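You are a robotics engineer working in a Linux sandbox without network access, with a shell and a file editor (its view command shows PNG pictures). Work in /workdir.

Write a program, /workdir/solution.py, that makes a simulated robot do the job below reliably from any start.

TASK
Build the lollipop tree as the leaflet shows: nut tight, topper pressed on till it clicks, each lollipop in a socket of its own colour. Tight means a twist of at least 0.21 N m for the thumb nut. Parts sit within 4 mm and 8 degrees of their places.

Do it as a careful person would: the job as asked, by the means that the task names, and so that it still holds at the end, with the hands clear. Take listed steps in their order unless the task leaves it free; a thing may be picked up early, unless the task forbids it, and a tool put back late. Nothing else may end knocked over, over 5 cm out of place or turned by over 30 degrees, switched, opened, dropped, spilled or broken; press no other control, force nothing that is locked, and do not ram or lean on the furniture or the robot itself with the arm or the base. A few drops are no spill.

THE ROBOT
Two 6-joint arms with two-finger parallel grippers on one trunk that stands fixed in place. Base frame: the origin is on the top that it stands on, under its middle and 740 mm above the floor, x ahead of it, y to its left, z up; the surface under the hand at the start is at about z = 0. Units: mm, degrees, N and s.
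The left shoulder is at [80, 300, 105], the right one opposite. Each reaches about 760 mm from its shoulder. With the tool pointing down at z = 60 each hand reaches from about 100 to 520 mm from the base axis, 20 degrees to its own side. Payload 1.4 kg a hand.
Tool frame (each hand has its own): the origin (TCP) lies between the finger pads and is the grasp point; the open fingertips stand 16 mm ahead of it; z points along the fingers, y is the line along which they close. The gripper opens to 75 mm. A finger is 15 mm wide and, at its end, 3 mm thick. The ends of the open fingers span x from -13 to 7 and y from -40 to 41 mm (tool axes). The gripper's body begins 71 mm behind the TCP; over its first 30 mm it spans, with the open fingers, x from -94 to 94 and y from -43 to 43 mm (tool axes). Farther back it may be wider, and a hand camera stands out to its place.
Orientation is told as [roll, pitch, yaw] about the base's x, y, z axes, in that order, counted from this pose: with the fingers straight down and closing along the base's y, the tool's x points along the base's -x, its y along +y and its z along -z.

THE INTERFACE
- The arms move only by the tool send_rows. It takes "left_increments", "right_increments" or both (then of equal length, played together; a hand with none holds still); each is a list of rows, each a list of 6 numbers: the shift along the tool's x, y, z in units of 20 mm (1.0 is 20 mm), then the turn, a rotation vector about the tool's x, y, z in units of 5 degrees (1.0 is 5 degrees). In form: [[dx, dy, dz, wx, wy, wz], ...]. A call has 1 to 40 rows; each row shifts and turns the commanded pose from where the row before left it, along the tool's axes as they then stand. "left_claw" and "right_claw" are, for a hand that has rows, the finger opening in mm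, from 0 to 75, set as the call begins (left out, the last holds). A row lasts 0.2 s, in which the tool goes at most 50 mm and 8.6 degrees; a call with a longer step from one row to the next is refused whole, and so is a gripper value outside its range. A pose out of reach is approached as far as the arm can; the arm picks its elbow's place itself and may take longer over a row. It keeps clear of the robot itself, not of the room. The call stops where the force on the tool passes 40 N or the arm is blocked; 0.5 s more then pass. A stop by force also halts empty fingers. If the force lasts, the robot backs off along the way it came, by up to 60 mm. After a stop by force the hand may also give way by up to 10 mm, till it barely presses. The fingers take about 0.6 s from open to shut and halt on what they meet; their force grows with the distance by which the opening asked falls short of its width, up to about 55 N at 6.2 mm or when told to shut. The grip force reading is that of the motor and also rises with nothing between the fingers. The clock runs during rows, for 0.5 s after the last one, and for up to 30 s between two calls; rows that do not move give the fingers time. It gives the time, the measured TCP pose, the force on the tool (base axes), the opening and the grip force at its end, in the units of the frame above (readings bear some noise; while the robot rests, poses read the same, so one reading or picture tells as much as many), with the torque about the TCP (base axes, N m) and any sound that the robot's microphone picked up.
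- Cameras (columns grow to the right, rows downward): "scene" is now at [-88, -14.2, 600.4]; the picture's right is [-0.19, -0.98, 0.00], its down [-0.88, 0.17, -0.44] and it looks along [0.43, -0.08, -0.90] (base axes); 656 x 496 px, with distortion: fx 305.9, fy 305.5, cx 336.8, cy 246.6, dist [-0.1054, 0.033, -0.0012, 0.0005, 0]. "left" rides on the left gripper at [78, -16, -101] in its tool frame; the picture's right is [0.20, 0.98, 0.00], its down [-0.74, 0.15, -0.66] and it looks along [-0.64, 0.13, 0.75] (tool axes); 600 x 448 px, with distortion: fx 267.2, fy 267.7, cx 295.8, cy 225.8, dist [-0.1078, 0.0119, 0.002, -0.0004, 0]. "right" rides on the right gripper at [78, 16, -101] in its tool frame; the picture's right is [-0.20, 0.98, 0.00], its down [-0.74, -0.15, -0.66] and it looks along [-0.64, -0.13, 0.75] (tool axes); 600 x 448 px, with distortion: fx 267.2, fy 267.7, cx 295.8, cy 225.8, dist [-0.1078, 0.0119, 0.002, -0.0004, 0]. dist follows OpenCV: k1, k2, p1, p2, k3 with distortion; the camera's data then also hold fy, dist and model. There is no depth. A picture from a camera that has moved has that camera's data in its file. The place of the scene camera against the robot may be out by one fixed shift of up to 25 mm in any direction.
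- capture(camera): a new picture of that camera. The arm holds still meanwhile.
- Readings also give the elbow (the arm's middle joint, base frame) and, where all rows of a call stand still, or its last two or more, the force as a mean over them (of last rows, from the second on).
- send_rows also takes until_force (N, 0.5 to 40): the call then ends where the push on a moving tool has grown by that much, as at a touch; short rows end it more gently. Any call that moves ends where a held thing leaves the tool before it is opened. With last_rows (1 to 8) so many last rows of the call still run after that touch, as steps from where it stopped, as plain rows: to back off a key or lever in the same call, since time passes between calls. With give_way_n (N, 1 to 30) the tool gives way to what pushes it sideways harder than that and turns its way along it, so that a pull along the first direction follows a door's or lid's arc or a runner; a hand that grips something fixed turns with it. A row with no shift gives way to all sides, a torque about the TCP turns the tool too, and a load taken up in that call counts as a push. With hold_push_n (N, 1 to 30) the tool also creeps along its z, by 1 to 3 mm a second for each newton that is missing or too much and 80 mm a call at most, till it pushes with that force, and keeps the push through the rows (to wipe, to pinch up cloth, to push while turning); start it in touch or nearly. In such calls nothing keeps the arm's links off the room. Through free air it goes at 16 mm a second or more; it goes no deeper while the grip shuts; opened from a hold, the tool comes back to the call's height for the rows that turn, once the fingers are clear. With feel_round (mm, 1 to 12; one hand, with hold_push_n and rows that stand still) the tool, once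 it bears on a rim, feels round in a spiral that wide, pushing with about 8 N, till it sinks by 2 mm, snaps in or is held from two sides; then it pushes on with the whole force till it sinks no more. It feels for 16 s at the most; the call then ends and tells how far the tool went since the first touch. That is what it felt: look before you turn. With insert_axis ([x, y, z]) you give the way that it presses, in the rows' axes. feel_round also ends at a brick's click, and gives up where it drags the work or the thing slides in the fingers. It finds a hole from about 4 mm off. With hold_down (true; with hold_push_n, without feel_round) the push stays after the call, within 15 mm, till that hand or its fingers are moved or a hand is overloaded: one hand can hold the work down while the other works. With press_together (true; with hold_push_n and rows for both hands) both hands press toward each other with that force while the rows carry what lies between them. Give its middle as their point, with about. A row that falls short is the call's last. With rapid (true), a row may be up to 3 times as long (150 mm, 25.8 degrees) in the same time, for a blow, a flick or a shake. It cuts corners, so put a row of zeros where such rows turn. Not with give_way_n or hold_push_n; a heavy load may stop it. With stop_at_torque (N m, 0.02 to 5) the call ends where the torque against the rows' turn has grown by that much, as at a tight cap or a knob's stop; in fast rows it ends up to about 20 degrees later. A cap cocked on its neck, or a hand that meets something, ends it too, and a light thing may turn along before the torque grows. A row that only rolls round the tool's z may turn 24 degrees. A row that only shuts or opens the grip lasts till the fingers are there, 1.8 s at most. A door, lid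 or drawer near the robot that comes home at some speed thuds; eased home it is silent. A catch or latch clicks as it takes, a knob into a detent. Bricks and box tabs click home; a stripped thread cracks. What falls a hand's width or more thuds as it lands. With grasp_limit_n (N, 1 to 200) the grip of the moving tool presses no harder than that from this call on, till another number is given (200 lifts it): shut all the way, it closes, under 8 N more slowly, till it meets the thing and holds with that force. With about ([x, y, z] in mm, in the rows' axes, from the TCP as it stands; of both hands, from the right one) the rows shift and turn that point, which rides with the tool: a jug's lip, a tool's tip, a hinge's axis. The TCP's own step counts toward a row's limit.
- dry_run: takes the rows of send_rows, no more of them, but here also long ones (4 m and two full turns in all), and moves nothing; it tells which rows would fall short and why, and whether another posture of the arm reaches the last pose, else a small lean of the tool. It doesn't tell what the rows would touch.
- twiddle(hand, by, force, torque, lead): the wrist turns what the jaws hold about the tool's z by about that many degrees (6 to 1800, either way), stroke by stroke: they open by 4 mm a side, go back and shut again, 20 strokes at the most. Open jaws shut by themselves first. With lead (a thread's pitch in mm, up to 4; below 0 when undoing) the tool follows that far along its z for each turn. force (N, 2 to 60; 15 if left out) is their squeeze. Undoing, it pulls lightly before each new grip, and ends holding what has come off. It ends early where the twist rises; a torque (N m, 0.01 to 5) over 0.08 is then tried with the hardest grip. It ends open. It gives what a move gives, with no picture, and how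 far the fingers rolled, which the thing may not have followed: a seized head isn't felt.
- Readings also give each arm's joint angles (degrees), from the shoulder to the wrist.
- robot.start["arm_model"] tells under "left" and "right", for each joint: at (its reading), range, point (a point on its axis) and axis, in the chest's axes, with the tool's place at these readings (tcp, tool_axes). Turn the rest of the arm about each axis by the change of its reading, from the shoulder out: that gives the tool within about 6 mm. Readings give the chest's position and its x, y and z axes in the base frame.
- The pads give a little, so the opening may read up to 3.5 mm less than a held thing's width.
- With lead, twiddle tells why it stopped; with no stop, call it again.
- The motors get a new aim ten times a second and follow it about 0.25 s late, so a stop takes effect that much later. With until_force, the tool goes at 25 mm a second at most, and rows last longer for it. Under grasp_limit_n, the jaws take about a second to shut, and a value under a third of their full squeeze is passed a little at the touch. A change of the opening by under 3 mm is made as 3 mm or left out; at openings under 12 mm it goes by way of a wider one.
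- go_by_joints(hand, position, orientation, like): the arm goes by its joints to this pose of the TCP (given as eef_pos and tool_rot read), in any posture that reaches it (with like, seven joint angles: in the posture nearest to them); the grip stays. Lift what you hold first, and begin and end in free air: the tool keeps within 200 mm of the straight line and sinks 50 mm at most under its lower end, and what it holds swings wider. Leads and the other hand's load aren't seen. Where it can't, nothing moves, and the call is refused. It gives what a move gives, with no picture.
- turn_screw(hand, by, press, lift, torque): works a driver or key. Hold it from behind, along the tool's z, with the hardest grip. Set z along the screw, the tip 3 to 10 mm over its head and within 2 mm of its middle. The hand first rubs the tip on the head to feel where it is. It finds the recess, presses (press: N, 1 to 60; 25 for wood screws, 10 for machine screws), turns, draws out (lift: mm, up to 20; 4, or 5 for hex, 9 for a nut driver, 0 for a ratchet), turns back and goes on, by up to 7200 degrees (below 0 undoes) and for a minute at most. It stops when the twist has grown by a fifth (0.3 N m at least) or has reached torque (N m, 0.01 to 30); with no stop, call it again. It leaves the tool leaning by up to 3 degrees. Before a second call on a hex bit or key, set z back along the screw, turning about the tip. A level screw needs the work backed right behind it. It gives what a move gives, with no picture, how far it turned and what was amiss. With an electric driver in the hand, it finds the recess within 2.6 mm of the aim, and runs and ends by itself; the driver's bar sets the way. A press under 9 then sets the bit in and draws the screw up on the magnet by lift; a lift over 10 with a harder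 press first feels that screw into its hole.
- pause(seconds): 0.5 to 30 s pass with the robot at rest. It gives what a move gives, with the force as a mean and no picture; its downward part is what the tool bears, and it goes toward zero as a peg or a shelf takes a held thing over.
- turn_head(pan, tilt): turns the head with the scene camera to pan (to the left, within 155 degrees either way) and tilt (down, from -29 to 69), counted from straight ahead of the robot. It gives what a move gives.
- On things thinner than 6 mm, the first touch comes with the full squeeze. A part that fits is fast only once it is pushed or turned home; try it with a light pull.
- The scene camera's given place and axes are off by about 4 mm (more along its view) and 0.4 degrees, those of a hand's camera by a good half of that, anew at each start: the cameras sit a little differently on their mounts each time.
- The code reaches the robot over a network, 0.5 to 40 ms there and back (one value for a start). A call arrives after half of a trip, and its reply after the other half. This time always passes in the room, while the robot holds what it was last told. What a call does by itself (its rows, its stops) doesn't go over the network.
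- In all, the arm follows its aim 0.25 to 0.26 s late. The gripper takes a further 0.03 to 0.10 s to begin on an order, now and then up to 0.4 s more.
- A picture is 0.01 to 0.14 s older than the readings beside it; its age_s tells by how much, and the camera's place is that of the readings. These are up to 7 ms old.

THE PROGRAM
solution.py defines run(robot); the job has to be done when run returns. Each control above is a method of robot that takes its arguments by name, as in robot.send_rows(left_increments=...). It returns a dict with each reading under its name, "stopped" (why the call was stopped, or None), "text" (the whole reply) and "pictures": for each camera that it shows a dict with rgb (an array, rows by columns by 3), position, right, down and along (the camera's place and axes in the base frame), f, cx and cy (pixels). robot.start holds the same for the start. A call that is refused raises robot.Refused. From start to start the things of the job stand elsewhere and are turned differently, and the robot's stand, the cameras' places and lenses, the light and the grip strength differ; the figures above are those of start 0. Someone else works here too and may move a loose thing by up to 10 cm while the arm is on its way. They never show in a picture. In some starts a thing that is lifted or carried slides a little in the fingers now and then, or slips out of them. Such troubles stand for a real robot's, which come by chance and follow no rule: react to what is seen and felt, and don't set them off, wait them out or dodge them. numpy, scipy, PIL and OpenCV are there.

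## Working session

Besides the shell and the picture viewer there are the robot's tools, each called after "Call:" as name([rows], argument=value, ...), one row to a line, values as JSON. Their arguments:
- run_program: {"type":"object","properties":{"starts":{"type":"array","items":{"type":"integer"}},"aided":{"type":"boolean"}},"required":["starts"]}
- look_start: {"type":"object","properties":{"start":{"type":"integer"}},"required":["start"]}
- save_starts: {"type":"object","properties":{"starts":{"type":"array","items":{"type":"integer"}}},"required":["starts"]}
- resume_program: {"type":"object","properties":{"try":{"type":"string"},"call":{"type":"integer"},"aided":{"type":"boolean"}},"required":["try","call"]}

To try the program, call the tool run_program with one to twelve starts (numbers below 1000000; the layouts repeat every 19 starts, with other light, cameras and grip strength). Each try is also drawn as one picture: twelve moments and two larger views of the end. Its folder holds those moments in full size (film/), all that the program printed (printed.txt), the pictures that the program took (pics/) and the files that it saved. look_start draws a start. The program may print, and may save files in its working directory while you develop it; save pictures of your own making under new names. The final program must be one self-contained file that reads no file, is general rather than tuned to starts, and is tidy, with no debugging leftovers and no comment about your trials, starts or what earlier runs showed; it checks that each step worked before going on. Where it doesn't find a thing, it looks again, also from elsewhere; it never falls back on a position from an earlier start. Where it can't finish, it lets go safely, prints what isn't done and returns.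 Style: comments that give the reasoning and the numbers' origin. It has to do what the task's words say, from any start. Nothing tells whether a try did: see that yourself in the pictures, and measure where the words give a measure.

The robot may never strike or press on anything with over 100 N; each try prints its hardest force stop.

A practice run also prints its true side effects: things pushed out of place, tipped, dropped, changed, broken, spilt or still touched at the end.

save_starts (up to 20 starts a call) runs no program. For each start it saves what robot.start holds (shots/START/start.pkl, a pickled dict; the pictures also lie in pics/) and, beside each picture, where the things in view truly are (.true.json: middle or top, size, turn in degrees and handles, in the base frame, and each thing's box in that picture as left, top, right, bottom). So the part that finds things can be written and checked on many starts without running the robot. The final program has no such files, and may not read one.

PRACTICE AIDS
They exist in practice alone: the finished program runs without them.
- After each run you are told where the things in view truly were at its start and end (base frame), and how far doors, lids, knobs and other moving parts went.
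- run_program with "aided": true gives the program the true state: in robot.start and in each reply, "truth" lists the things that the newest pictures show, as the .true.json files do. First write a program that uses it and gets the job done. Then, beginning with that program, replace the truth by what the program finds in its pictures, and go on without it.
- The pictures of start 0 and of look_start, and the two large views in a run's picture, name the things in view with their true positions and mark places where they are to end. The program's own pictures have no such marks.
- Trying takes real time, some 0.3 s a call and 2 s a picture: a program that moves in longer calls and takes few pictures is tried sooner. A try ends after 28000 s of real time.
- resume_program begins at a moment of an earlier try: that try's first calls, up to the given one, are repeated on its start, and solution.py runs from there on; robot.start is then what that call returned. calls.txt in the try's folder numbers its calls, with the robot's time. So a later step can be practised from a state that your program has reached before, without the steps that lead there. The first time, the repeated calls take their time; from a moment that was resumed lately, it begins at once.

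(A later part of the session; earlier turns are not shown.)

View /workdir/dev/end077_zoom.png

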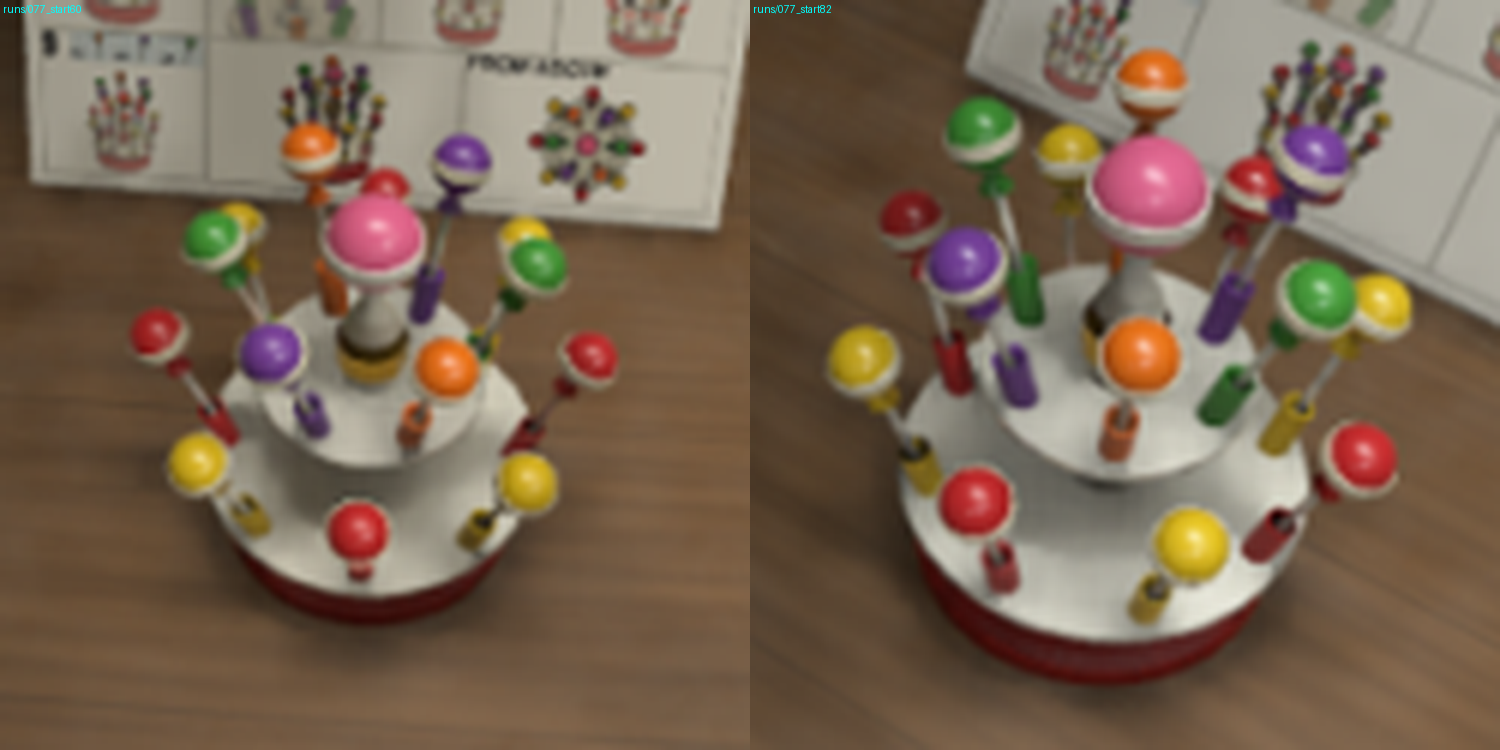

